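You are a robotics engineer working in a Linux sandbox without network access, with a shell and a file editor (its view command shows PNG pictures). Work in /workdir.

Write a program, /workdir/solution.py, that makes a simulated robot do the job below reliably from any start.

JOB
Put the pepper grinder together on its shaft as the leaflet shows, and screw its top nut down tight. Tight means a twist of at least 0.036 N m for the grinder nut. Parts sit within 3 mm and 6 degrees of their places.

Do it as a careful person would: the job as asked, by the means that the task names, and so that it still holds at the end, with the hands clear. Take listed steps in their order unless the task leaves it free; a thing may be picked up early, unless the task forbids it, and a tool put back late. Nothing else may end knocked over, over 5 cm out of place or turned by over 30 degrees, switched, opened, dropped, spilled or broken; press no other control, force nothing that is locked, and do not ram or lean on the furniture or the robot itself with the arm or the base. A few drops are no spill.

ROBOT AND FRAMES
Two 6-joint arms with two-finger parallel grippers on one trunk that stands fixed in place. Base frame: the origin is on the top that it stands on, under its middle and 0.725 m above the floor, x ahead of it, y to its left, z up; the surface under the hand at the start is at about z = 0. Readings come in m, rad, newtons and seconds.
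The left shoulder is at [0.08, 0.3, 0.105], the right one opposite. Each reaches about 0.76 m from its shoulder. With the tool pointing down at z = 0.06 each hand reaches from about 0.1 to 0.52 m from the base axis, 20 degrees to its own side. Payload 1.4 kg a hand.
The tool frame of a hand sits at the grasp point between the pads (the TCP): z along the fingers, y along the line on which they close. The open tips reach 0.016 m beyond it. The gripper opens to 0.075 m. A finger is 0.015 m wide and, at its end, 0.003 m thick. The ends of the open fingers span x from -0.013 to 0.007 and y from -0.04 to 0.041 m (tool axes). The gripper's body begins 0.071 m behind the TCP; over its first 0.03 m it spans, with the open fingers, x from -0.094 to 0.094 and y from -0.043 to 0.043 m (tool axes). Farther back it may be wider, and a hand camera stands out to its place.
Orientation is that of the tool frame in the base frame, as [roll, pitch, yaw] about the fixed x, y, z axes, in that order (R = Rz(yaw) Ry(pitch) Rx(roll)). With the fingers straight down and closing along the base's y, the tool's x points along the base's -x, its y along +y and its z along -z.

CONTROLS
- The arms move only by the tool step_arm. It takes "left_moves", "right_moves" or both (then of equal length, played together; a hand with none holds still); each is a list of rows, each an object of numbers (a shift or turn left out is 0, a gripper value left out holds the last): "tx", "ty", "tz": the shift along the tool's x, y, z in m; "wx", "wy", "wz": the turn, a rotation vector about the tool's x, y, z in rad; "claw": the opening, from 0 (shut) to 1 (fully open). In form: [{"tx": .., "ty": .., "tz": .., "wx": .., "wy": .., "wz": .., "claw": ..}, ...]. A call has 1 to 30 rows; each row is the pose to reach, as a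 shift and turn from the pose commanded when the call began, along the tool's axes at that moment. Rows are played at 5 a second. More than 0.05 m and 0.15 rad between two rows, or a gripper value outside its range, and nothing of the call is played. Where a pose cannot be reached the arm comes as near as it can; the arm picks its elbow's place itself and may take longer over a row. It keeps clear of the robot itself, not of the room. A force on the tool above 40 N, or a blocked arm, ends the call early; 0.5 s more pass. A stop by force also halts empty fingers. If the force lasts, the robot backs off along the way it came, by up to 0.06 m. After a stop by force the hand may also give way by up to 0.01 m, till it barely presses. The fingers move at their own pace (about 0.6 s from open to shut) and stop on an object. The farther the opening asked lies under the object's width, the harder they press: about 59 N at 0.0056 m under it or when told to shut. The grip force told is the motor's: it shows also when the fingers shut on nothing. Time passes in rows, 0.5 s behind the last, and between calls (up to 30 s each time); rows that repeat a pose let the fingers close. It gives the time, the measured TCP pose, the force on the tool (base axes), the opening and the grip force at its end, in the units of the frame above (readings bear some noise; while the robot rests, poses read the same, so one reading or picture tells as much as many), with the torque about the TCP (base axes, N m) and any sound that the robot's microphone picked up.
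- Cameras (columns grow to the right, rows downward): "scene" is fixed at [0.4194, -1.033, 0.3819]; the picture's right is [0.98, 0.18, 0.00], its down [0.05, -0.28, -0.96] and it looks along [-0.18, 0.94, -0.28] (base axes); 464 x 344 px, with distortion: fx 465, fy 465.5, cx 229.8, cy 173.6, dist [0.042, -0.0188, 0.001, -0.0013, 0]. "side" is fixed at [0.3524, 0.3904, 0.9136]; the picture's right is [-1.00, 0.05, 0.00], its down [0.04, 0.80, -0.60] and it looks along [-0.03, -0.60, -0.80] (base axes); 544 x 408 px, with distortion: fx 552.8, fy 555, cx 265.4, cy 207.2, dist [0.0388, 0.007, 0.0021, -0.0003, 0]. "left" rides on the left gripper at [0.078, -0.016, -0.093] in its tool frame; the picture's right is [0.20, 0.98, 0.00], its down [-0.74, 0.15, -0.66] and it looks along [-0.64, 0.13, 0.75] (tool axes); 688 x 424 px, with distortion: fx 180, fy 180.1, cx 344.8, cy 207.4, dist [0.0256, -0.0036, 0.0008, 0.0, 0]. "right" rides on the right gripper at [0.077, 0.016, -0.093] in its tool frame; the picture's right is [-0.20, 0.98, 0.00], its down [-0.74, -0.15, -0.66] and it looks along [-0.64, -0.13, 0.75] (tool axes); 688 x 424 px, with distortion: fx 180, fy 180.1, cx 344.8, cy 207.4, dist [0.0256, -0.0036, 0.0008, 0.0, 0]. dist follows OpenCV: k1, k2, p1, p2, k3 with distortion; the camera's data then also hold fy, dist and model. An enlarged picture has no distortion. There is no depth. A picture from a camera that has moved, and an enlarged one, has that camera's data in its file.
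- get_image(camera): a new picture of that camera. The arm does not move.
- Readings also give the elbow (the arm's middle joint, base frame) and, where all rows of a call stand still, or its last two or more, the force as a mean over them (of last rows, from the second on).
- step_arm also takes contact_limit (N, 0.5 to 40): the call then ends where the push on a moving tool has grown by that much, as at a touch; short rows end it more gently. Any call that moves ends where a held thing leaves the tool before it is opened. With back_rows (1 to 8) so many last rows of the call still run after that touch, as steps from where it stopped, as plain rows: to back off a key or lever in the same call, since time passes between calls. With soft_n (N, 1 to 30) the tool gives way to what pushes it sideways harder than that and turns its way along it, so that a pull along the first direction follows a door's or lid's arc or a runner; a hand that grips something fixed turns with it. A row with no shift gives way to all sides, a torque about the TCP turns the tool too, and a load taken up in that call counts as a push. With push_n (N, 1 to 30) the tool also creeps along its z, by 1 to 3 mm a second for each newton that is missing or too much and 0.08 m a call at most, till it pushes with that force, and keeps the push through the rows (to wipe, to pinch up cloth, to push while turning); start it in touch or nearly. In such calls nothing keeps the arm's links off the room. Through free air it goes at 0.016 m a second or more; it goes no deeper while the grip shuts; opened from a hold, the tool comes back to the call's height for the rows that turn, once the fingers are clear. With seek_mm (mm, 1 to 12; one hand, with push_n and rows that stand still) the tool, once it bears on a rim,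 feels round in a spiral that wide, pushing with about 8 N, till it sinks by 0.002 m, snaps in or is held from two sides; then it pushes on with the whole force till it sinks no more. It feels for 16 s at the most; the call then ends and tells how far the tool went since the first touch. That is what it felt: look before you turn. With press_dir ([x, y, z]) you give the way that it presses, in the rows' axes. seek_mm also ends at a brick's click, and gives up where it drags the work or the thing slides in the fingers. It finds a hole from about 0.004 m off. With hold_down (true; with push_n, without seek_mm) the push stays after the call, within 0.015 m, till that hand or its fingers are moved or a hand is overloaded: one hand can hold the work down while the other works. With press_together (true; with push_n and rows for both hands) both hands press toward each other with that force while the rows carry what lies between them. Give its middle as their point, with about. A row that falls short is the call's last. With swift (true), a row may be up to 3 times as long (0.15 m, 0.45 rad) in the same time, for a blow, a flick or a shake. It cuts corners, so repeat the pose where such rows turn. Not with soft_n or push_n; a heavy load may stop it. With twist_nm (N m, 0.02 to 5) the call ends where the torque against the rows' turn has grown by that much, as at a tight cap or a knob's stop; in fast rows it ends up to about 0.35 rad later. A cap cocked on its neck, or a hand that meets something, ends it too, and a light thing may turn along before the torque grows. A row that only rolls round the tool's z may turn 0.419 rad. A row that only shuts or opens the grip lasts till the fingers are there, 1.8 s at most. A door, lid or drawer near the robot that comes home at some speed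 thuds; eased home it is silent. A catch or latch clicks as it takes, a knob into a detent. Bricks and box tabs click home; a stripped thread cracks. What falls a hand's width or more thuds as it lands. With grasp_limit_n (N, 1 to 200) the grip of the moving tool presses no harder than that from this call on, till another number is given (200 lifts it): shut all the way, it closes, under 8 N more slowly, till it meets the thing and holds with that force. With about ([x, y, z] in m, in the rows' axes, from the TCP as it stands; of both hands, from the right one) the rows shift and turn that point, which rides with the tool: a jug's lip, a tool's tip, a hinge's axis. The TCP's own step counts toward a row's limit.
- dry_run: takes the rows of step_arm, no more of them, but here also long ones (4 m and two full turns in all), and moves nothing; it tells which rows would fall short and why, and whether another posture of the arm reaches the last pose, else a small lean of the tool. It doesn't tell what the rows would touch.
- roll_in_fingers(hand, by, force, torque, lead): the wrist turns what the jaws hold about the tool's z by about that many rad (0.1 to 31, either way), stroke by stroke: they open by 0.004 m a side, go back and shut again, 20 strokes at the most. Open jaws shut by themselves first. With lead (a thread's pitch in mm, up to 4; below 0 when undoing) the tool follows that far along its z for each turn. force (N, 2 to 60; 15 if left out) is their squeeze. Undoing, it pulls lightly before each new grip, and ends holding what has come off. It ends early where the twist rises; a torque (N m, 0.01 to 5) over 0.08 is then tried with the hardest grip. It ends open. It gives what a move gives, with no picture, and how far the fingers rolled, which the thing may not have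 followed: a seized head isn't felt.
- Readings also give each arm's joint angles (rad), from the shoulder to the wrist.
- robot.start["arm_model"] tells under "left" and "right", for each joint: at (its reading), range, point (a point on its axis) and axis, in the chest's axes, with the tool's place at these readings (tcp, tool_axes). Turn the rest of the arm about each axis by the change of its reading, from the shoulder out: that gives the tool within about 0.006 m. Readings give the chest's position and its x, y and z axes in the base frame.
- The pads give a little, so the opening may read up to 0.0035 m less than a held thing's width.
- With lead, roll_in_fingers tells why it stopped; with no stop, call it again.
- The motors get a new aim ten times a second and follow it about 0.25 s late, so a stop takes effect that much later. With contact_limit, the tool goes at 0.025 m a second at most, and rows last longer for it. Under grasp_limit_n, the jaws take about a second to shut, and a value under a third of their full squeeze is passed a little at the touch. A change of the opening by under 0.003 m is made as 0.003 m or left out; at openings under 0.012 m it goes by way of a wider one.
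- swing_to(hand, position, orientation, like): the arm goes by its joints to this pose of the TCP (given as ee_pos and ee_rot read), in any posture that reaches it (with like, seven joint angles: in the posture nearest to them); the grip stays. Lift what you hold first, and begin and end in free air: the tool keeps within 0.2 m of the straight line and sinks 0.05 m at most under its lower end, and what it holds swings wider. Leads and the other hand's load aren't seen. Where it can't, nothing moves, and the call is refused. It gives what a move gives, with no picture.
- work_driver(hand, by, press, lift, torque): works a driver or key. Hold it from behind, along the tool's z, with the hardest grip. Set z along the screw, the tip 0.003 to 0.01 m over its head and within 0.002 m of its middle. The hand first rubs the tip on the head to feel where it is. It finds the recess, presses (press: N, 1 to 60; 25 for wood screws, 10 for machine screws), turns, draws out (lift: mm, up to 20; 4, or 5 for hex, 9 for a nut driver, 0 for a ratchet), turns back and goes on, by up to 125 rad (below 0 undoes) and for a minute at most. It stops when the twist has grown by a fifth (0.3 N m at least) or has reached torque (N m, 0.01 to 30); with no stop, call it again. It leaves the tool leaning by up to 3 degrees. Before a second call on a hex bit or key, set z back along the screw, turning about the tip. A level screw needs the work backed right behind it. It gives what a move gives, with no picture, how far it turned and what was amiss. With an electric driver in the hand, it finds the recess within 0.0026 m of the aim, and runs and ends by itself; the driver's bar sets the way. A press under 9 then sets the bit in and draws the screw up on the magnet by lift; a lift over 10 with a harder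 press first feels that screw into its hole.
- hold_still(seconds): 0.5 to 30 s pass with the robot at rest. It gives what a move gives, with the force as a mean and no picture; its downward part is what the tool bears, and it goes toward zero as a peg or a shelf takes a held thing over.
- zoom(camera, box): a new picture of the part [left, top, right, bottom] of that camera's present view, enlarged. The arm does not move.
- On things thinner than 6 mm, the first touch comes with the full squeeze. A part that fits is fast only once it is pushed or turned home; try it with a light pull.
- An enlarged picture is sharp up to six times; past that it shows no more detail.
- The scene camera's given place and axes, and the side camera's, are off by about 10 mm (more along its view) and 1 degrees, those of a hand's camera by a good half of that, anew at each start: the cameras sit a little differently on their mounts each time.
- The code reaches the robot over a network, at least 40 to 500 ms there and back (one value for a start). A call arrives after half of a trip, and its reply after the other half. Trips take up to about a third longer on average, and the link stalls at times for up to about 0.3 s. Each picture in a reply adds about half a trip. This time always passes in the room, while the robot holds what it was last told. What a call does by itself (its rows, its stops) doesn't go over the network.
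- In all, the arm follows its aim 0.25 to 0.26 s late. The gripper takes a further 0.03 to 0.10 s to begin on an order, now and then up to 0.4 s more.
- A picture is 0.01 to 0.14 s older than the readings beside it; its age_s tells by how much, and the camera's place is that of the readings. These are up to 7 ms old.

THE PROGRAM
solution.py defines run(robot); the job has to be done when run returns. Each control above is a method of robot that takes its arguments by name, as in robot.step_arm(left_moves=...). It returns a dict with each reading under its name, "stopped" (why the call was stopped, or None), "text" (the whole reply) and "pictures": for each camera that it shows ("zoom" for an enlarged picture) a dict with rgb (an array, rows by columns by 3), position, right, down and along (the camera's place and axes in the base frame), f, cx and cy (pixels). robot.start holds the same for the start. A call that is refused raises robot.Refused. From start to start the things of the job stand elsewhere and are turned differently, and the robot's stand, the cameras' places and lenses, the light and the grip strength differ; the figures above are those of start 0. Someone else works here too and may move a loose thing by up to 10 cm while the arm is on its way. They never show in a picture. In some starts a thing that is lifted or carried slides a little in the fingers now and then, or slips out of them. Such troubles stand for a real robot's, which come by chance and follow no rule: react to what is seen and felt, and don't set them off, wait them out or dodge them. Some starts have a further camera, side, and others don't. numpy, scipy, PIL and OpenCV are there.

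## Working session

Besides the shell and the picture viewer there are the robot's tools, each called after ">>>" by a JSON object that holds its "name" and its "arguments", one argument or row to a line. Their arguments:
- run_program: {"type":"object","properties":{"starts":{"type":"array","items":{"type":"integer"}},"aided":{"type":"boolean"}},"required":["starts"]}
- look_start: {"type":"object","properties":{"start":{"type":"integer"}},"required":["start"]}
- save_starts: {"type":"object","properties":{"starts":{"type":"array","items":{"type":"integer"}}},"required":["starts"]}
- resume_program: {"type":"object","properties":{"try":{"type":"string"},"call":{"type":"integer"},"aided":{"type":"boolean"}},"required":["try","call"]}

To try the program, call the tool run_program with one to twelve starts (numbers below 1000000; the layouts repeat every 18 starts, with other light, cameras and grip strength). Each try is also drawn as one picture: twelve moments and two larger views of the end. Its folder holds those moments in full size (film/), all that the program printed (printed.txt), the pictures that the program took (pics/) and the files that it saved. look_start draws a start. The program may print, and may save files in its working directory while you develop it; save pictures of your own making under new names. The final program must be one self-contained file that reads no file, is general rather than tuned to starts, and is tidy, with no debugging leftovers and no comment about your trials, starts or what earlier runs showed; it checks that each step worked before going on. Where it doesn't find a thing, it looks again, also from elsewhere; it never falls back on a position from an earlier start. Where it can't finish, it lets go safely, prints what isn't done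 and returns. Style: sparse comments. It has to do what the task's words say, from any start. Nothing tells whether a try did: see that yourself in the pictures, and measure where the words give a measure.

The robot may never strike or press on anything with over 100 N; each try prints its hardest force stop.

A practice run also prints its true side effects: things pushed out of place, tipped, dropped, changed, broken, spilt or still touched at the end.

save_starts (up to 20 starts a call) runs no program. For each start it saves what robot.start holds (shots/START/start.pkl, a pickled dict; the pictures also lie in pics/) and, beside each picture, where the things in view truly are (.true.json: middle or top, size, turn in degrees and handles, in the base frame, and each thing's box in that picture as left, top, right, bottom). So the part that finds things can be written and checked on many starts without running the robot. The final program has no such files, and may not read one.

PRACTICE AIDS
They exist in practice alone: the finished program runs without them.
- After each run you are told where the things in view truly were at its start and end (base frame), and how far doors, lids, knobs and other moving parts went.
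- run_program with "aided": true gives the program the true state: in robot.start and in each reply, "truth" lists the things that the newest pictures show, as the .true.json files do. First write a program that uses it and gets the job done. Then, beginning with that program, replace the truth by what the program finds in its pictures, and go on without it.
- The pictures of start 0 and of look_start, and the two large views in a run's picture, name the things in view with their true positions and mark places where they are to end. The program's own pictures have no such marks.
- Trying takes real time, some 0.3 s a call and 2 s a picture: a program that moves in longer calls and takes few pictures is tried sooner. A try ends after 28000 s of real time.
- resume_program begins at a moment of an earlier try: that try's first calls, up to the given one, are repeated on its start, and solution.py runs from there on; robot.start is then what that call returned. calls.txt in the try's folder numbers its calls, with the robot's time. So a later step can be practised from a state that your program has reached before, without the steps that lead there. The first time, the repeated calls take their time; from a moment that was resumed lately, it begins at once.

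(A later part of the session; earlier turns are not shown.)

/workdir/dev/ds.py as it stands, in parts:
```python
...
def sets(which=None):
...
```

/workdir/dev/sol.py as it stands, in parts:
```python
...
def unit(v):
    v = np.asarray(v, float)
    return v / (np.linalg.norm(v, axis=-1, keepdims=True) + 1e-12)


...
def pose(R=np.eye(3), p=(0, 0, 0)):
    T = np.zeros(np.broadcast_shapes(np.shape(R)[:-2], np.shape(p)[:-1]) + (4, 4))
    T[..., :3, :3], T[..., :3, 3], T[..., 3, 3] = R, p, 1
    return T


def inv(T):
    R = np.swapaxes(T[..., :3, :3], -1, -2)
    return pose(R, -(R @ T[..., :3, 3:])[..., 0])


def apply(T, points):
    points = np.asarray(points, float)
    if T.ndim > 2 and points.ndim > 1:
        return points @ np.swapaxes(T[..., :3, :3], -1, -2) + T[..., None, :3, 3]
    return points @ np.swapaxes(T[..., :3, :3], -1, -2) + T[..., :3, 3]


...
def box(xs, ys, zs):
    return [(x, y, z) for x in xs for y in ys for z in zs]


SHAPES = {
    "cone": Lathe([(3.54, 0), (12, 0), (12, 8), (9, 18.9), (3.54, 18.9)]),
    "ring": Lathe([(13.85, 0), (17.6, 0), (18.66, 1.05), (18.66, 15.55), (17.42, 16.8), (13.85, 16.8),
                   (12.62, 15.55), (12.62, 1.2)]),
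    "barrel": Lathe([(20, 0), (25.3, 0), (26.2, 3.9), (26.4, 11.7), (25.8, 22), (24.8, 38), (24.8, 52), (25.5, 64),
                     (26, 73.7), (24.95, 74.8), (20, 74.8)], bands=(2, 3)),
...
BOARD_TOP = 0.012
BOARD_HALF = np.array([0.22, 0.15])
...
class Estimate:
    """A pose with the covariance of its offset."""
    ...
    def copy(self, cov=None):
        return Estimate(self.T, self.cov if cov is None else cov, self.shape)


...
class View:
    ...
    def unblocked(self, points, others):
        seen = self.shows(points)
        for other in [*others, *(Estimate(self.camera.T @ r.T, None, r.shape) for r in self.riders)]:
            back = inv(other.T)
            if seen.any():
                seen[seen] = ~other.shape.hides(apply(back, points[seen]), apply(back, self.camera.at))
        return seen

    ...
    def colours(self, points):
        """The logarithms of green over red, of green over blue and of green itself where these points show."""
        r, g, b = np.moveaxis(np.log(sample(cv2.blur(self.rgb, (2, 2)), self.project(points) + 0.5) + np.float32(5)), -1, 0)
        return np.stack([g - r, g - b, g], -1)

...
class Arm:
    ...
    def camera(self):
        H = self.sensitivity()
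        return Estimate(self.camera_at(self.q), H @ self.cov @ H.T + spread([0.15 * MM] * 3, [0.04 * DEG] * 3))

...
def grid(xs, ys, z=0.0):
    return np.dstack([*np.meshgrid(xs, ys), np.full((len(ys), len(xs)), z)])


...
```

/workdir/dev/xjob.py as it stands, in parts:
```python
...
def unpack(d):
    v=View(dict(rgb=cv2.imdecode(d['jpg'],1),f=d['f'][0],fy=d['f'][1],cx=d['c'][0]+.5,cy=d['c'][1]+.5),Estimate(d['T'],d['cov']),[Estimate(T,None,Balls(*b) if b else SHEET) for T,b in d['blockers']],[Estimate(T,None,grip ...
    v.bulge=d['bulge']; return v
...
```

```bash
cd /workdir && cat dev/xjob.py dev/exp4.py dev/exp5.py dev/exp6.py dev/ds.py dev/t10.py dev/fake.py dev/dbg.py dev/build.sh dev/t1.py
```

```text
# ---- dev only
import pickle, time, traceback
from PIL import Image
NAMES={'cone':'grinding cone','ring':'grinding ring','barrel':'grinder barrel','guide':'shaft guide','collar':'drive collar','head':'grinder head','nut':'grinder nut','foot':'grinder foot'}
np.set_printoptions(precision=2,suppress=True,linewidth=200)
LOG=open('log.txt','w')
def log(*a): print(*a,file=LOG,flush=True)
class Spy:
    def __init__(s,robot):
        s.r=robot; s.start=robot.start; s.Refused=robot.Refused; s.truth={t['name']:t for t in robot.start.get('truth',[])}; s.n=0; s.tag=''; s.last=robot.start; s.keep={}
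    def __getattr__(s,name):
        f=getattr(s.r,name)
        def g(**kw):
            r=f(**kw); s.n+=1
            for t in r.get('truth') or []: s.truth[t['name']]=t
            if 'clock' in r: s.last=r
            if r.get('stopped'): log('   STOP',s.n,r['stopped'][:110])
            if 'sound' in r.get('text',''): log('   SOUND',s.n,[l for l in r['text'].split('\n') if 'sound' in l])
            return r
        return g
    def save(s): pickle.dump(dict(truth=s.truth,**s.keep),open('data.pkl','wb'))
def pack(v):
    pk=lambda e:(e.T,(e.shape.centres,e.shape.radii) if isinstance(e.shape,Balls) else None)
    return dict(jpg=cv2.imencode('.png',v.rgb)[1],f=v.f,c=v.c,bulge=v.bulge,T=v.camera.T,cov=v.camera.cov,riders=[(r.T,(r.shape.pieces[1].corners[:,1].min()+.0002)*2) for r in v.riders],blockers=[pk(b) for b in v.blockers])
def unpack(d):
    v=View(dict(rgb=cv2.imdecode(d['jpg'],1),f=d['f'][0],fy=d['f'][1],cx=d['c'][0]+.5,cy=d['c'][1]+.5),Estimate(d['T'],d['cov']),[Estimate(T,None,Balls(*b) if b else SHEET) for T,b in d['blockers']],[Estimate(T,None,gripper_shape(w,.0006)) for T,w in d['riders']])
    v.bulge=d['bulge']; return v
def overlay(view,bodies,name,others=()):
    im=view.rgb.copy()
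    for b in bodies:
        P,u,n=view.outline(b,(*bodies,*others),gap=6)
        if len(P)<2: continue
        s,c=view.find_edges(u,n,2,b.shape is BOARD)
        for p,ss,cc in zip(u,s,c): cv2.circle(im,tuple(np.round(p*8).astype(int)),8,(0,0,255) if cc>.3 and abs(ss)<1.2 else (255,0,0),-1,cv2.LINE_AA,3)
    Image.fromarray(im[::-1,::-1]).save(name+'.jpg',quality=88)
def to_mine(truth,board):
    b=truth['grinder board']; B=pose(about(2,b['yaw']*DEG),b['centre'][:2]+[0])
    if board.T[:3,0]@B[:3,0]<0: B=B@pose(about(2,np.pi))
    return board.T@inv(B)
def fixed_zoom(robot,cam,P,k=6):
    p=robot.start['pictures'].get(cam)
    if p is None: return
    u=View(p,Estimate(camera_pose(p))).project(np.array(P)); size=np.array(p['rgb'].shape[1::-1]); h=size/k/2; u=np.clip(u,h,size-h)
    r=robot.zoom(camera=cam,box=[int(round(x)) for x in np.r_[u-h,u+h]]); Image.fromarray(r['pictures']['zoom']['rgb']).save(f'f_{robot.n:03d}_{robot.tag}_{cam}.jpg')
def run(robot):
    robot=Spy(robot)
    try: go(robot)
    finally: robot.save()
def go(robot):
    sc=true_scene(robot); w=Work(sc); arm=sc.arms[0]; t0=time.time()
    def ov(view,bodies,others=()): overlay(view,bodies,f'o_{robot.n:03d}_{robot.tag}',others)
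    sc.align(arm,sc.view(arm,arm.camera(),arm.lens))
    been=[arm.q]
    for k in range(5):
        robot.tag=f'cal{k}'
        q=sc.viewpoints(arm,sc.board.at,(.22,.33),.05); q=q[np.argmax(np.min([np.linalg.norm(q-b,axis=1) for b in been],0)*(np.abs(q[:,5])<1.3))]; been.append(q)
        sc.travel(arm,q,.04); T0=arm.camera_at(arm.q); v=sc.look(arm); print('cal',offset(v.camera.T,T0)*[1e3,1e3,1e3,57,57,57],support(v,sc.board,sc.standing()),'dq',(arm.q-q)*1e3)
        if k==0:
            r=robot.zoom(camera=arm.side,box=[230,90,460,232]); e=arm.errors[MOUNT].copy(); arm.find_fingers(r['pictures']['zoom']); print('mount',e*1e3,arm.errors[MOUNT]*1e3)
        cam=arm.camera(); z=sc.picture(arm,cam,around(sc.foot,.005)); fit([z],[sc.foot],(8,5,3,2,2),sc.standing()); print('  foot',sc.foot.at*1e3,support(z,sc.foot,sc.standing())); ov(z,[sc.foot],sc.standing())
    for name in ORDER:
        part=sc.loose[name]; t=time.time()
        g=w.rate_grasps(arm,name,part); m,slide=w.rate_mounts(arm,name,holds(name))
        both=np.minimum(g,m.max(0))*(1-.3*np.abs(LEANS-35*DEG))*(LEANS<46*DEG); i,j=np.unravel_index(both.argmax(),both.shape)
        print('==',name,'turn',TURNS[i]/DEG,'lean',LEANS[j]/DEG,'score',g[i,j],m[:,j].max(),'slide',slide[m[:,j].argmax(),j],'plan s',time.time()-t,'call',robot.n)
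        grip=holds(name)[i,j]; back=part.shape.bound+.025
        arm.set_claw(w.opening(name))
        sc.travel(arm,arm.joints_for(backed(part.T@grip,back)))
        for stage,dist in (('hover',.0),('at',0.)):
            robot.tag=name+'_'+stage
            if stage=='hover': sc.look(arm)
            cam=arm.camera(); z=sc.picture(arm,cam,around(part,.006)); cov=cam.cov; cam.cov=None; T0=part.T
            part.cov=spread([.003,.003,.0008],[.5*DEG]*3); search(z,part,sc.standing()); fit([z],[part],(5,3,2,2),sc.standing()); ov(z,[part],sc.standing())
            print('  ',stage,part.at*1e3,'moved',(part.at-T0[:3,3])*1e3,support(z,part,sc.standing()),'truth',robot.truth[NAMES[name]]['centre'])
            part.T=pose(p=part.at)
            arm.move(part.T@grip,speed=.012,rest=1); print('     off',offset(arm.tool,part.T@grip)*1e3); arm.settle(part.T@grip); print('     off',offset(arm.tool,part.T@grip)*1e3)
        arm.set_claw(0,grasp_limit_n=20); print('   width',arm.width,arm.squeeze)
        arm.load=Estimate(inv(arm.tool)@part.T,None,part.shape); del sc.loose[name]
        def in_hand(z,sig=.001):
            h=sc.held(arm,z.camera); h.cov=spread([sig]*3,[2*DEG]*3); cov=z.camera.cov; z.camera.cov=None
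            search(z,h); fit([z],[h],(5,3,2,2,2)); z.camera.cov=cov; L=arm.eye()@inv(z.camera.T)@h.T
            print('   in hand',robot.tag,'d',(L[:3,3]-arm.load.at)*1e3,'axis',(L[:3,2]-arm.load.axis)*57,support(z,h),'sd',np.sqrt(np.diag(h.cov))*[1e3,1e3,1e3,57,57,57]); arm.load.T=L; return h
        arm.move(shifted(arm.tool,.04*UP),rest=1); robot.tag=name+'_lift'
        cam=arm.camera(); z=sc.picture(arm,cam,around(sc.held(arm,cam),.004)); h=in_hand(z); ov(z,[h])
        grips=pose(about(2,TURNS))@inv(arm.load.T); m,slide=w.rate_mounts(arm,name,grips); i=m.argmax(); top=SHAFT.height-SEAT[name]
        print('   mount',i,m[i],slide[i])
        def aim(lift):
            T=w.seat(name,lift)@grips[i]; h=T@arm.load.T; goal=w.seat(name,lift)
            return pose(turn_between(h[:3,2],goal[:3,2])@h[:3,:3],goal[:3,3])@inv(arm.load.T)
        sc.travel(arm,arm.joints_for(aim(top+.03)))
        for k,gap in enumerate((.012,.003,.003)):
            robot.tag=f'{name}_tip{k}'
            arm.move(aim(top+gap),speed=.008,rest=1); arm.settle(aim(top+gap))
            if k==0: sc.look(arm)
            cam=arm.camera(); T0=cam.T; tip=apply(sc.foot.T,SHAFT.height/2*UP); h=sc.held(arm,cam)
            z1=sc.picture(arm,cam,np.r_[around(h,.003),[tip-.02*UP]]); z2=sc.picture(arm,cam,around(Estimate(pose(p=sc.foot.at*[1,1,0]+[0,0,.018]),None,DISC),.004))
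            h=in_hand(z1); F0=sc.foot.T; FC=sc.foot.cov=sc.foot.cov+spread([5e-4,5e-4,1e-5],[1e-4]*3)
            cam.cov=cam.cov*4; search(z2,sc.foot,sc.standing()+[h]); fit([z2],[sc.foot],(4,3),sc.standing()+[h]); sc.foot.cov=FC; cam.cov=arm.camera().cov; search(z1,sc.foot,sc.standing()+[sc.held(arm,cam)]); fit([z1,z2],[sc.foot],(8,6,4,3,2,2),sc.standing()+[sc.held(arm,cam)]); arm.learn(cam); h=sc.held(arm,cam)
            print('   cam',offset(cam.T,T0)*[1e3,1e3,1e3,57,57,57],'foot',sc.foot.at*1e3,sc.foot.axis*57,support(z1,sc.foot,sc.standing()+[h]),support(z2,sc.foot,sc.standing()+[h]))
            print('   part bottom rel tip',(apply(h.T,-h.shape.height/2*UP)-apply(sc.foot.T,SHAFT.height/2*UP))*1e3,'axis',h.axis*57)
            ov(z1,[sc.foot,h],sc.standing())
            if k==0: overlay(z2,[sc.foot],f'o_{robot.n:03d}_{name}_disc',sc.standing())
            if k==2: fixed_zoom(robot,'scene',tip); fixed_zoom(robot,'side',tip)
        low=max(top-.005,slide[i]); st=arm.move(aim(low),speed=.002,rest=1); d=offset(arm.tool,aim(low)); print('   probe',d*1e3,robot.last['right_force'])
        if d[2]>.0035: break
        low=max(top-.012,slide[i]); st=arm.move(aim(low),speed=.003,rest=2,contact_limit=12); print('   entered',st,offset(arm.tool,aim(low))*1e3,robot.last['right_force'],'call',robot.n)
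        if name=='nut':
            robot.tag='nut_on'; fixed_zoom(robot,'scene',tip); sc.picture(arm,arm.camera(),around(sc.held(arm,arm.camera()),.01)); break
        if st: break
        st=arm.move(aim(slide[i]),speed=.01,rest=2,contact_limit=12); print('   down',st,offset(arm.tool,aim(slide[i]))*1e3,robot.last['right_force'])
        arm.set_claw(w.opening(name)); arm.load=None
        arm.move(backed(arm.tool,part.shape.radius+.03),rest=1); robot.tag=name+'_seated'
        sc.look(arm); cam=arm.camera(); cam.cov=None; z=sc.picture(arm,cam,around(sc.foot,.005)); sc.foot.cov=spread([.003,.003,5e-4],[1e-3]*3); tmp=sc.standing()+[Estimate(w.seat(name),None,part.shape)]; search(z,sc.foot,tmp); fit([z],[sc.foot],(5,3,2,2),tmp); ov(z,[sc.foot],tmp); print('   foot',sc.foot.at*1e3,support(z,sc.foot,tmp)); sc.foot.T=pose(p=np.r_[sc.foot.at[:2],.08]); part=sc.stack[name]=Estimate(w.seat(name),spread([.001,.001,.004],[2*DEG]*3),part.shape)
        cam=arm.camera(); cam.cov=None; z=sc.picture(arm,cam,around(part,.012)); search(z,part,sc.standing()); fit([z],[part],(5,3,2,2),sc.standing()); ov(z,[part],sc.standing())
        print('   seated',(part.at-w.seat(name)[:3,3])*1e3,part.axis*57,support(z,part,sc.standing()),robot.truth[NAMES[name]],robot.truth['grinder foot']['centre'],'real',time.time()-t0)
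def run(robot):
    robot=Spy(robot)
    try: go(robot)
    finally: robot.save()
def go(robot):
    sc,D=rebuild(robot,'/workdir/runs/011_start0/data.pkl',343); w=Work(sc); arm=sc.arms[0]
    sc.foot.T=pose(p=[.334,-.1615,.08])
    for n in ORDER[:-1]: sc.stack[n]=Estimate(w.seat(n),None,SHAPES[n])
    def ov(view,bodies,others=()): overlay(view,bodies,f'o_{robot.n:03d}_{robot.tag}',others)
    nut=Estimate(w.seat('nut',.007),None,SHAPES['nut'])
    def see(tag):
        robot.tag=tag; cam=arm.camera(); cam.cov=None; z=sc.picture(arm,cam,around(nut,.012)); nut.cov=spread([.002]*3,[1*DEG]*3); search(z,nut,sc.standing()); fit([z],[nut],(5,3,2,2),sc.standing()); ov(z,[nut],sc.standing())
        t=robot.truth['grinder nut']; f=robot.truth['grinder foot']
        print(tag,'nut',nut.at*1e3,nut.axis*57,'%.2f'%support(z,nut,sc.standing())[0],'| truth',t['centre'],t['yaw'],t['tilt'],'foot',f['centre'],f['yaw'],f['tilt'],'head',robot.truth['grinder head']['yaw'],'call',robot.n)
    see('on')
    lean=30*DEG; R=hand_poses(np.arange(-180,181,5)*DEG,lean); grips=pose(R,.001*UP-R@PINCH)
    sco=w.rate(sc.space(arm,.028),np.array([pose(p=nut.at)@grips]*2)); ok=np.flatnonzero(sco>.6); print('range',(ok*5-180))
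    T=arm.tool; c=nut.at.copy(); h0=np.arctan2(-T[0,1],T[1,1]); print('heading',h0/DEG)
    lo,hi=(ok[0]*5-180)*DEG,(ok[-1]*5-180)*DEG
    def orbit(T,c,a,dz0,dz1,step=.1):
        n=int(abs(a)/step)+1
        return arm.joints_for(np.array([pose(p=c+(dz0+(dz1-dz0)*(k+1)/n)*UP)@pose(about(2,a*(k+1)/n))@pose(p=-c)@T for k in range(n)]))
    st=arm.play(orbit(T,c,lo-h0,0,0),rest=1); print('first',st,robot.last['right_force']); see('first')
    for k in range(26):
        arm.set_claw(.028)
        G=lambda h:pose(p=nut.at)@pose(hand_poses(h,lean),.001*UP-hand_poses(h,lean)@PINCH)
        if k<2: see(f'open{k}')
        arm.play(orbit(G(lo),nut.at,hi-lo,0,0,.13),rest=1); see(f'back{k}')
        arm.settle(G(hi),within=.0007,tries=2); arm.set_claw(0,grasp_limit_n=10); T=arm.tool
        st=arm.play(orbit(T,nut.at,lo-hi,-.0015,-.002),rest=1); print('   stroke',st,robot.last['right_force'],robot.last['right_wrist_torque'],arm.width,arm.squeeze,offset(arm.tool,G(lo))*1e3)
    arm.set_claw(.035); see('end'); arm.move(backed(arm.tool,.05)); see('clear')
def run(robot):
    robot=Spy(robot)
    try: go(robot)
    finally: robot.save()
def go(robot):
    t0=time.time(); sc=Scene(robot); sc.begin(); arm=sc.arms[0]; M=to_mine(robot.truth,sc.board); K=robot.keep
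    K.update(M=M,board=sc.board.T,leaflet0=sc.leaflet.T,first=[pack(v) for v in sc.views])
    area=apply(sc.board.T,grid(np.arange(-.3,.301,.03),np.arange(-.21,.211,.03),.02).reshape(-1,3))
    area=area[LEAFLET.distance(apply(inv(sc.leaflet.T),area))>.005]
    V=sc.survey(arm,area,6); K['survey']=[pack(v) for v in V]
    for v in V: log('survey',v.camera.at,v.camera.axis,support(v,sc.board))
    sc.leaflet=find_leaflet(sc.views+V,sc.board); K['leaflet']=sc.leaflet.T; K['close']=[]
    l=robot.truth['grinder leaflet']; log('leaflet',offset(sc.leaflet.T,M@pose(about(2,l['yaw']*DEG),l['centre'][:2]+[0])@pose(p=[0,-.0965,0]))*1e3,'errors',arm.errors[:3]*1e3,arm.errors[3:6]/DEG,'t',time.time()-t0)
    sc.foot=Estimate(pose(p=apply(M,robot.truth['grinder foot']['centre'])),None,SHAPES['foot']); sc.unseen=.09
    for n in ('foot',)+ORDER:
        if NAMES[n] not in robot.truth: log('no truth',n); continue
        P=apply(M,robot.truth[NAMES[n]]['centre']); P[2]=min(P[2],.03); been=[]
        for k in range(2):
            q=sc.viewpoints(arm,P,(.16,.4),.025,1500)
            if not len(q): log('no viewpoint',n); break
            eye=arm.camera_at(q)[:,:3,3]; d=np.linalg.norm(eye-P,axis=1); ray=unit(eye-P)
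            s=(sc.sights(arm,q,P[None])[:,0]>0)*np.minimum(.22/d,1)*np.exp(-((np.arccos(ray[:,2])-.75)/.5)**2)
            for b in been: s=s*np.minimum(np.arccos(ray@b),.8)
            i=s.argmax(); been.append(ray[i])
            try: sc.travel(arm,q[i])
            except Trouble as e: log(n,e); continue
            T0=arm.camera_at(arm.q); v=sc.look(arm); z=sc.picture(arm,arm.camera(),P+np.array(box(*[(-.05,.05)]*3)))
            K['close'].append((n,pack(v),pack(z))); log(n,k,'d %.2f'%d[i],'corr',offset(v.camera.T,T0)*[1e3,1e3,1e3,57,57,57],'%.2f/%d'%support(v,sc.board))
    log('done',robot.n,time.time()-t0)
import sys,os; sys.path.insert(0,'dev')
src=open('dev/sol.py').read()+open('dev/xjob.py').read().replace("LOG=open('log.txt','w')","LOG=None")
exec(compile(src,'solx','exec'))
import dbg, glob
def sets(which=None):
    for f in sorted(glob.glob('runs/01[67]_start*/data.pkl'),key=lambda f:int(f.split('start')[1].split('/')[0])%18):
        i=int(f.split('start')[1].split('/')[0])
        if which and i not in which: continue
        D=pickle.load(open(f,'rb'))
        if 'close' not in D: continue
        D['B']=Estimate(D['board'],None,BOARD); D['P']={n:apply(D['M'],D['truth'][v]['centre']) for n,v in NAMES.items() if v in D['truth']}; D['i']=i
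        yield D
from ds import *
ims=[]
for D in sets([int(x) for x in sys.argv[1:]]):
    V=[unpack(v) for v in D['survey']]; t=time.time()
    for v in V: v.blockers[-1].T=D['leaflet']
    S,sc=spots(V,D['B'],[Estimate(D['leaflet'],None,LEAFLET)]+[Estimate(pose(p=[.06,y,0]),None,Hull(box((-.045,.045),(-.11,.11),(-.001,.025)))) for y in(-.3,.3)]); odd,blobs,w=spots.debug
    out=[]
    for n,P in D['P'].items():
        d=np.linalg.norm((S-P)[:,:2],axis=1); k=d.argmin(); out.append('%s %d:%.2f/%2.0f'%(n[:3],k,sc[k],d[k]*1e3))
    print(D['i'],len(S),' '.join(out),'t %.1f'%(time.time()-t))
    im=np.dstack([odd*255,odd*255,np.maximum(odd*255,(w<.3)*90)]).clip(0,255).astype(np.uint8)
    for k,p in enumerate(S):
        u=(apply(inv(D['board']),p)[:2]+[.54,.48])/.002; cv2.circle(im,tuple(u.astype(int)),8,(255,0,0),1)
    for n,p in D['P'].items():
        u=(apply(inv(D['board']),p)[:2]+[.54,.48])/.002; cv2.circle(im,tuple(u.astype(int)),2,(0,255,0),-1)
    cv2.putText(im,str(D['i']),(4,14),0,.5,(255,0,255)); ims.append(im)
dbg.grid(ims[:6],3,'dev/m.png')
# kinematic stand-in for the robot, blank pictures
from t1 import *
import sol
class Fake:
    class Refused(Exception): pass
    def __init__(s,i):
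        s.start=pickle.load(open(f'shots/{i}/start.pkl','rb')); s.start['truth']=list(truth(i).values()); s.state={k:v for k,v in s.start.items() if k not in('pictures','truth')}; s.state['text']=''; s.state['stopped']=None; s.rows=0
    def step_arm(s,**kw):
        for side in('left','right'):
            rows=kw.get(side+'_moves')
            if not rows: continue
            assert len(rows)<=30; s.rows+=len(rows); r=rows[-1]; T=pose(Rotation.from_euler('xyz',s.state[side+'_ee_rot']).as_matrix(),s.state[side+'_ee_pos'])@pose(rot([r.get(k,0) for k in('wx','wy','wz')]),[r.get(k,0) for k in('tx','ty','tz')])
            s.state[side+'_ee_rot']=list(Rotation.from_matrix(T[:3,:3]).as_euler('xyz')); s.state[side+'_ee_pos']=list(T[:3,3])
            for r in rows:
                if 'claw' in r: s.state[side+'_width']=r['claw']*.075
        return dict(s.state)
    def get_image(s,camera):
        p=dict(s.start['pictures'][camera]); p['rgb']=p['rgb']*0+100; return dict(pictures={camera:p})
    def zoom(s,camera,box):
        p=s.get_image(camera)['pictures'][camera]; return dict(pictures={'zoom':p})
if __name__=='__main__':
    import importlib,os; sys.path.insert(0,'.'); S=importlib.import_module('solution')
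    for i in map(int,sys.argv[1:]):
        f=Fake(i); os.chdir('/tmp'); S.run(f); os.chdir('/workdir'); print('rows',f.rows)
import cv2, numpy as np
from PIL import Image
def draw(view,bodies,k=1,crop=None,flip=True,text=None,gap=5):
    im=cv2.resize(view.rgb,None,fx=k,fy=k,interpolation=cv2.INTER_CUBIC); allp=[]
    for b in bodies:
        P,u,n=view.outline(b,bodies,gap=gap)
        if not len(P): continue
        s,c=view.find_edges(u,n,2,getattr(b.shape,'corners',np.zeros(1)).shape[0]==16 and abs(b.shape.corners[0,0])==.22); allp.append(u)
        for p,ss,cc in zip(u,s,c):
            cv2.circle(im,tuple(np.round(((p+.5)*k-.5)*8).astype(int)),int(8*max(1,k*.5)),(0,0,255) if cc>.3 and abs(ss)<1.2 else (255,0,0),-1,cv2.LINE_AA,3)
    if crop is not None:
        c=(view.project(np.array(crop[0],float))*k).astype(int); h=crop[1]; im=cv2.copyMakeBorder(im,h,h,h,h,cv2.BORDER_CONSTANT); c=np.clip(c,0,np.array(im.shape[1::-1])-2*h); im=im[c[1]:c[1]+2*h,c[0]:c[0]+2*h]
    if flip: im=im[::-1,::-1].copy()
    if text: cv2.putText(im,text,(4,14),0,.45,(255,0,255),1,cv2.LINE_AA)
    return im
def grid(ims,cols,out):
    H=max(i.shape[0] for i in ims);W=max(i.shape[1] for i in ims);R=(len(ims)+cols-1)//cols
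    M=np.zeros((H*R,W*cols,3),np.uint8)
    for k,i in enumerate(ims): M[(k//cols)*H:(k//cols)*H+i.shape[0],(k%cols)*W:(k%cols)*W+i.shape[1]]=i
    Image.fromarray(M).save(out)
#!/bin/bash
# usage: build.sh [extra files appended]
cd /workdir; cat dev/src/*.py > dev/sol.py; cat dev/sol.py "$@" > solution.py
import sys; sys.path.insert(0,'dev')
from sol import *
import pickle, dbg, glob, json, time
np.set_printoptions(precision=3,suppress=True,linewidth=200)
class R: pass
def truth(i):
    th={}
    for f in glob.glob(f'shots/{i}/pics/*.true.json'):
        for t in json.load(open(f))['things']: th[t['name']]=t
    return th
if __name__=='__main__':
  ims=[]
  for i,cam in [(0,'scene'),(9,'side'),(3,'side'),(4,'scene'),(16,'side'),(10,'scene')]:
    r=R(); r.start=pickle.load(open(f'shots/{i}/start.pkl','rb')); th=truth(i)
    p=r.start['pictures'][cam]; v=View(p,Estimate(camera_pose(p))); b=th['grinder board']; l=th['grinder leaflet']
    B=Estimate(pose(about(2,b['yaw']*DEG),b['centre'][:2]+[0]),None,BOARD); L=Estimate(pose(about(2,l['yaw']*DEG),l['centre'][:2]+[0])@pose(p=[0,-.0965,0]),None,SHEET)
    v.camera.cov=spread([.01]*3,[DEG]*3); fit([v],[B],(12,8,5,3,2))
    im=dbg.draw(v,[B,L],flip=False)
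    for s in('left','right'):
        a=Arm(r,s); 
        if i==0: print(a.q,r.start[s+'_joint angles'],np.abs(a.links(a.q)[-1]-a.reading).max(),a.low,a.high)
        c,rr=a.balls(a.q,.075)
        for cc,x in zip(c,rr): cv2.circle(im,tuple(v.project(cc).astype(int)),int(x*v.scale(cc)),(0,255,255),1)
    for cc,x in zip(POST.centres,POST.radii): cv2.circle(im,tuple(v.project(cc).astype(int)),int(x*v.scale(cc)),(255,255,0),1)
    ims.append(im)
  print(len(rr)); dbg.grid(ims,3,'dev/m.png')
```

```bash
cd /workdir && bash dev/build.sh && cat > dev/t11.py <<'E'
from ds import *
for D in sets([int(sys.argv[1])]):
    ims=[unpack(v).rgb[::-1,::-1] for v in D['survey']]
    dbg.grid(ims,3,'dev/m.png')
    ims=[cv2.resize(unpack(z).rgb[::-1,::-1],None,fx=.7,fy=.7,interpolation=cv2.INTER_AREA) for n,f,z in D['close']]
    dbg.grid(ims,4,'dev/m2.png')
E
python dev/t11.py 14; python dev/t10.py 2>&1 | tail -22
```

```text
0 75 con 4:0.41/ 3 rin 6:0.39/ 2 bar 5:0.39/ 1 gui 0:0.68/ 2 col 9:0.31/ 7 hea 1:0.51/ 2 nut 3:0.41/ 3 foo 2:0.50/ 0 t 1.2
19 43 con 4:0.48/ 3 rin 1:0.58/ 2 bar 8:0.27/ 5 gui 0:0.61/ 3 col 6:0.35/ 3 hea 2:0.52/ 3 nut 5:0.45/ 2 foo 3:0.49/ 2 t 1.1
2 59 con 4:0.47/ 3 rin 3:0.49/ 1 bar 6:0.35/ 5 gui 5:0.46/ 4 col 1:0.51/ 0 hea 2:0.49/ 2 nut 9:0.23/ 3 foo 0:0.53/ 0 t 1.1
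21 48 con 1:0.50/ 1 rin 5:0.44/ 3 bar 9:0.21/32 gui 0:0.69/ 2 col 4:0.46/ 2 hea 6:0.33/ 4 nut 2:0.47/ 3 foo 3:0.47/ 3 t 1.1
4 60 con 8:0.25/ 2 rin 1:0.56/ 2 bar 5:0.35/ 2 gui 0:0.63/ 5 col 4:0.40/ 3 hea 2:0.50/ 2 nut 6:0.34/ 3 foo 3:0.47/ 3 t 1.2
23 91 con 4:0.45/ 2 rin 3:0.49/ 4 bar 11:0.30/ 7 gui 0:0.60/ 5 col 2:0.54/ 1 hea 6:0.39/14 nut 5:0.45/ 4 foo 1:0.57/ 2 t 1.2
6 48 con 2:0.42/ 2 rin 5:0.35/ 5 bar 4:0.38/ 5 gui 1:0.47/ 6 col 9:0.24/ 6 hea 3:0.42/ 5 nut 6:0.31/ 3 foo 0:0.48/ 3 t 1.3
8 47 con 2:0.56/ 1 rin 0:0.66/ 1 bar 4:0.41/ 0 gui 1:0.59/ 4 col 9:0.30/10 hea 6:0.39/ 7 nut 7:0.38/ 2 foo 3:0.52/ 3 t 1.1
27 57 con 7:0.30/ 7 rin 0:0.58/ 2 bar 2:0.44/ 4 gui 1:0.48/ 4 col 19:0.15/20 hea 6:0.36/ 8 nut 8:0.27/ 7 foo 3:0.42/ 4 t 1.2
10 55 con 3:0.42/ 2 rin 2:0.43/ 1 bar 1:0.44/ 2 gui 0:0.66/ 1 col 4:0.39/ 1 hea 7:0.34/17 nut 5:0.39/ 1 foo 6:0.35/ 2 t 1.2
29 42 con 5:0.37/ 8 rin 1:0.56/ 1 bar 6:0.31/ 3 gui 0:0.60/ 3 col 4:0.41/ 1 hea 2:0.52/ 2 nut 7:0.30/ 7 foo 3:0.47/ 2 t 1.1
12 55 con 5:0.40/ 4 rin 1:0.58/ 3 bar 7:0.36/ 4 gui 0:0.64/ 4 col 3:0.51/ 1 hea 6:0.39/10 nut 4:0.45/ 2 foo 2:0.53/ 4 t 1.2
49 48 con 2:0.52/ 2 rin 0:0.59/ 1 bar 10:0.32/ 5 gui 3:0.47/ 5 col 1:0.52/ 2 hea 9:0.33/19 nut 7:0.36/ 9 foo 4:0.47/ 3 t 1.2
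31 64 con 4:0.40/ 3 rin 0:0.59/ 1 bar 7:0.34/ 1 gui 3:0.44/12 col 1:0.49/ 0 hea 8:0.32/23 nut 6:0.34/ 8 foo 2:0.45/ 4 t 1.2
14 75 con 3:0.47/ 1 rin 4:0.38/ 1 bar 8:0.32/ 5 gui 0:0.63/ 3 col 23:0.19/ 6 hea 1:0.53/ 6 nut 15:0.26/10 foo 2:0.50/ 2 t 1.2
33 68 con 1:0.44/ 2 rin 6:0.36/17 bar 5:0.37/ 6 gui 2:0.43/ 5 col 8:0.31/ 3 hea 4:0.38/10 nut 3:0.42/ 3 foo 0:0.58/ 5 t 1.2
16 70 con 4:0.43/ 3 rin 1:0.59/ 3 bar 24:0.17/36 gui 0:0.60/ 3 col 7:0.37/ 1 hea 6:0.39/ 5 nut 5:0.40/ 1 foo 3:0.43/ 6 t 1.3
35 44 con 2:0.40/ 2 rin 1:0.43/ 4 bar 5:0.34/ 4 gui 0:0.54/ 7 col 10:0.25/ 4 hea 6:0.32/24 nut 4:0.37/ 4 foo 3:0.39/ 0 t 1.3
```

View /workdir/dev/m2.png

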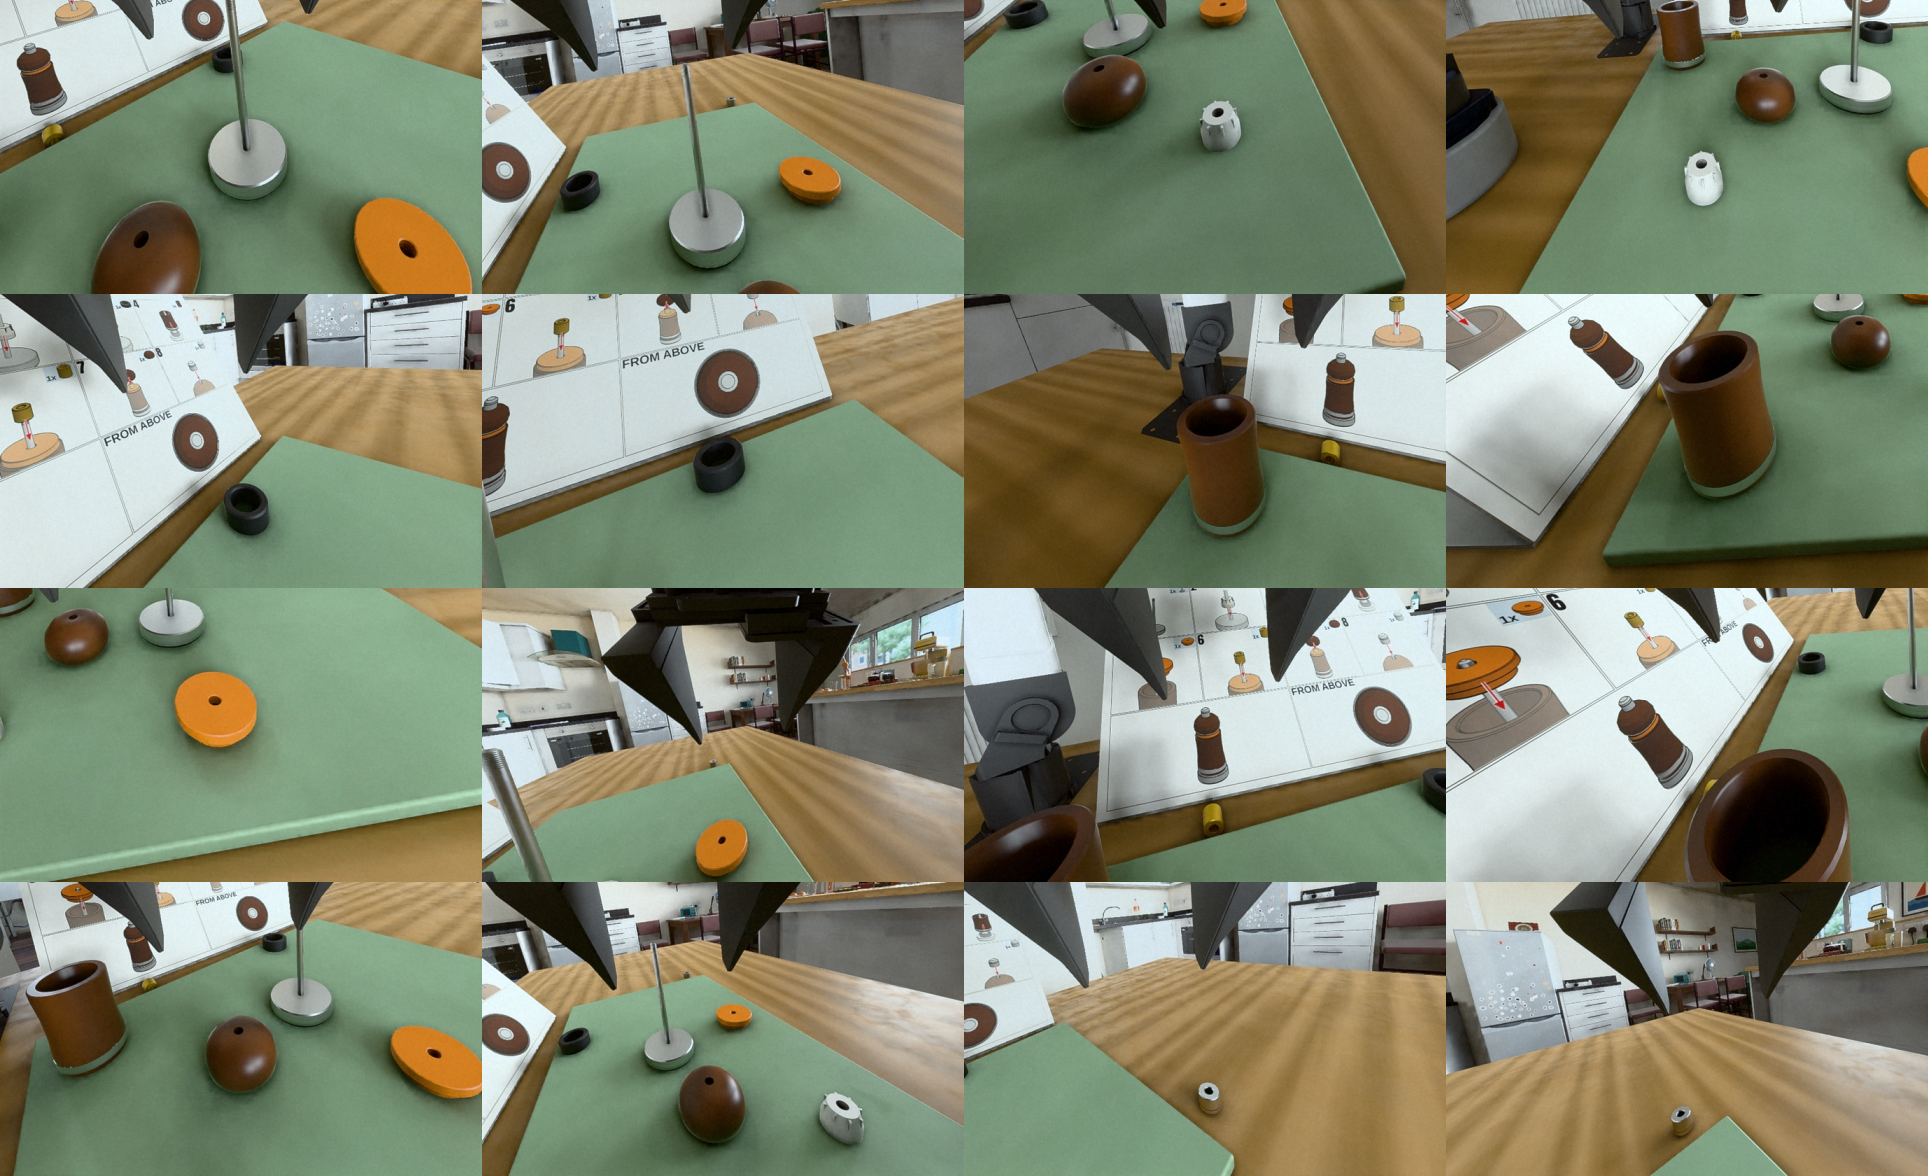

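```bash
cd /workdir && cat > dev/t12.py <<'E'
from ds import *
from collections import defaultdict
S=defaultdict(list)
def boardcol(v,B):
    p=apply(B.T,grid(np.arange(-.2,.201,.02),np.arange(-.14,.141,.02),BOARD_TOP)).reshape(-1,3)
    p=p[v.unblocked(p,v.blockers)]
    return np.median(v.colours(p[:,None].repeat(2,1))[:,0],0) if len(p)>20 else None
for D in sets():
    V=[unpack(v) for v in D['survey']]
    row=[]
    for v in V:
        v.blockers[-1].T=D['leaflet']
        b=boardcol(v,D['B'])
        if b is None: continue
        S['board'].append(b)
        parts={n:Estimate(pose(p=P),None,SHAPES[n]) for n,P in D['P'].items()}
        for n,P in D['P'].items():
            P=P.copy()
            if n=='foot': P[2]=.024; P=P+unit(v.camera.at-P)*[.015,.015,0]
            if not v.unblocked(P[None],[*v.blockers,*[p for k,p in parts.items() if k!=n]])[0]: continue
            r=min(SHAPES[n].radius,SHAPES[n].height/2)*.55
            pts=P+np.array(box(*[(-r,0,r)]*3))*([1,1,0] if n=='foot' else 1)
            S[n].append(np.median(v.colours(pts[:,None].repeat(2,1))[:,0],0)-b)
        p=apply(D['B'].T,grid(np.arange(-.3,.301,.02),np.arange(-.22,.141,.02),0)).reshape(-1,3)
        p=p[(np.abs(apply(inv(D['B'].T),p))[:,:2]>BOARD_HALF+.02).any(1)]
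        p=p[v.unblocked(p,[*v.blockers,D['B']])]
        if len(p)>20: S['wood']+=list(v.colours(p[::7,None].repeat(2,1))[:,0]-b)
for n,a in S.items():
    a=np.array(a); print('%-7s'%n,len(a),'5%',np.percentile(a,5,0),'50%',np.median(a,0),'95%',np.percentile(a,95,0))
print(D['truth']['grinder barrel'])
E
python dev/t12.py
```

```text
board   108 5% [0.1  0.19 4.73] 50% [0.14 0.26 5.07] 95% [0.21 0.33 5.25]
cone    54 5% [-0.18 -0.23  0.11] 50% [-0.15 -0.2   0.32] 95% [-0.12 -0.17  0.48]
ring    88 5% [-0.24 -0.3  -2.21] 50% [-0.12 -0.08 -1.66] 95% [ 0.25  0.67 -1.04]
barrel  68 5% [-0.72  0.36 -1.45] 50% [-0.64  0.66 -1.06] 95% [-0.55  0.93 -0.86]
guide   67 5% [-0.75  0.26 -0.25] 50% [-0.69  0.89 -0.14] 95% [-0.59  1.35 -0.01]
collar  68 5% [-0.39  0.71 -0.6 ] 50% [-0.31  1.27 -0.44] 95% [-0.26  1.85 -0.23]
head    88 5% [-0.73  0.06 -1.11] 50% [-0.58  0.21 -0.86] 95% [-0.48  0.42 -0.63]
nut     55 5% [-0.3  -0.22 -0.46] 50% [-0.17 -0.18 -0.1 ] 95% [-0.12  0.01  0.12]
foot    80 5% [-0.2  -0.22 -0.33] 50% [-0.17 -0.19 -0.03] 95% [-0.15 -0.16  0.17]
wood    1528 5% [-0.49  0.15 -0.5 ] 50% [-0.43  0.28 -0.18] 95% [-0.37  0.54  0.  ]
{'name': 'grinder barrel', 'centre': [0.246, 0.051, 0.05], 'size': [0.052, 0.052, 0.075], 'yaw': 75.0, 'tilt': 0, 'foot_top_z': [0.012, 0.087]}
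```

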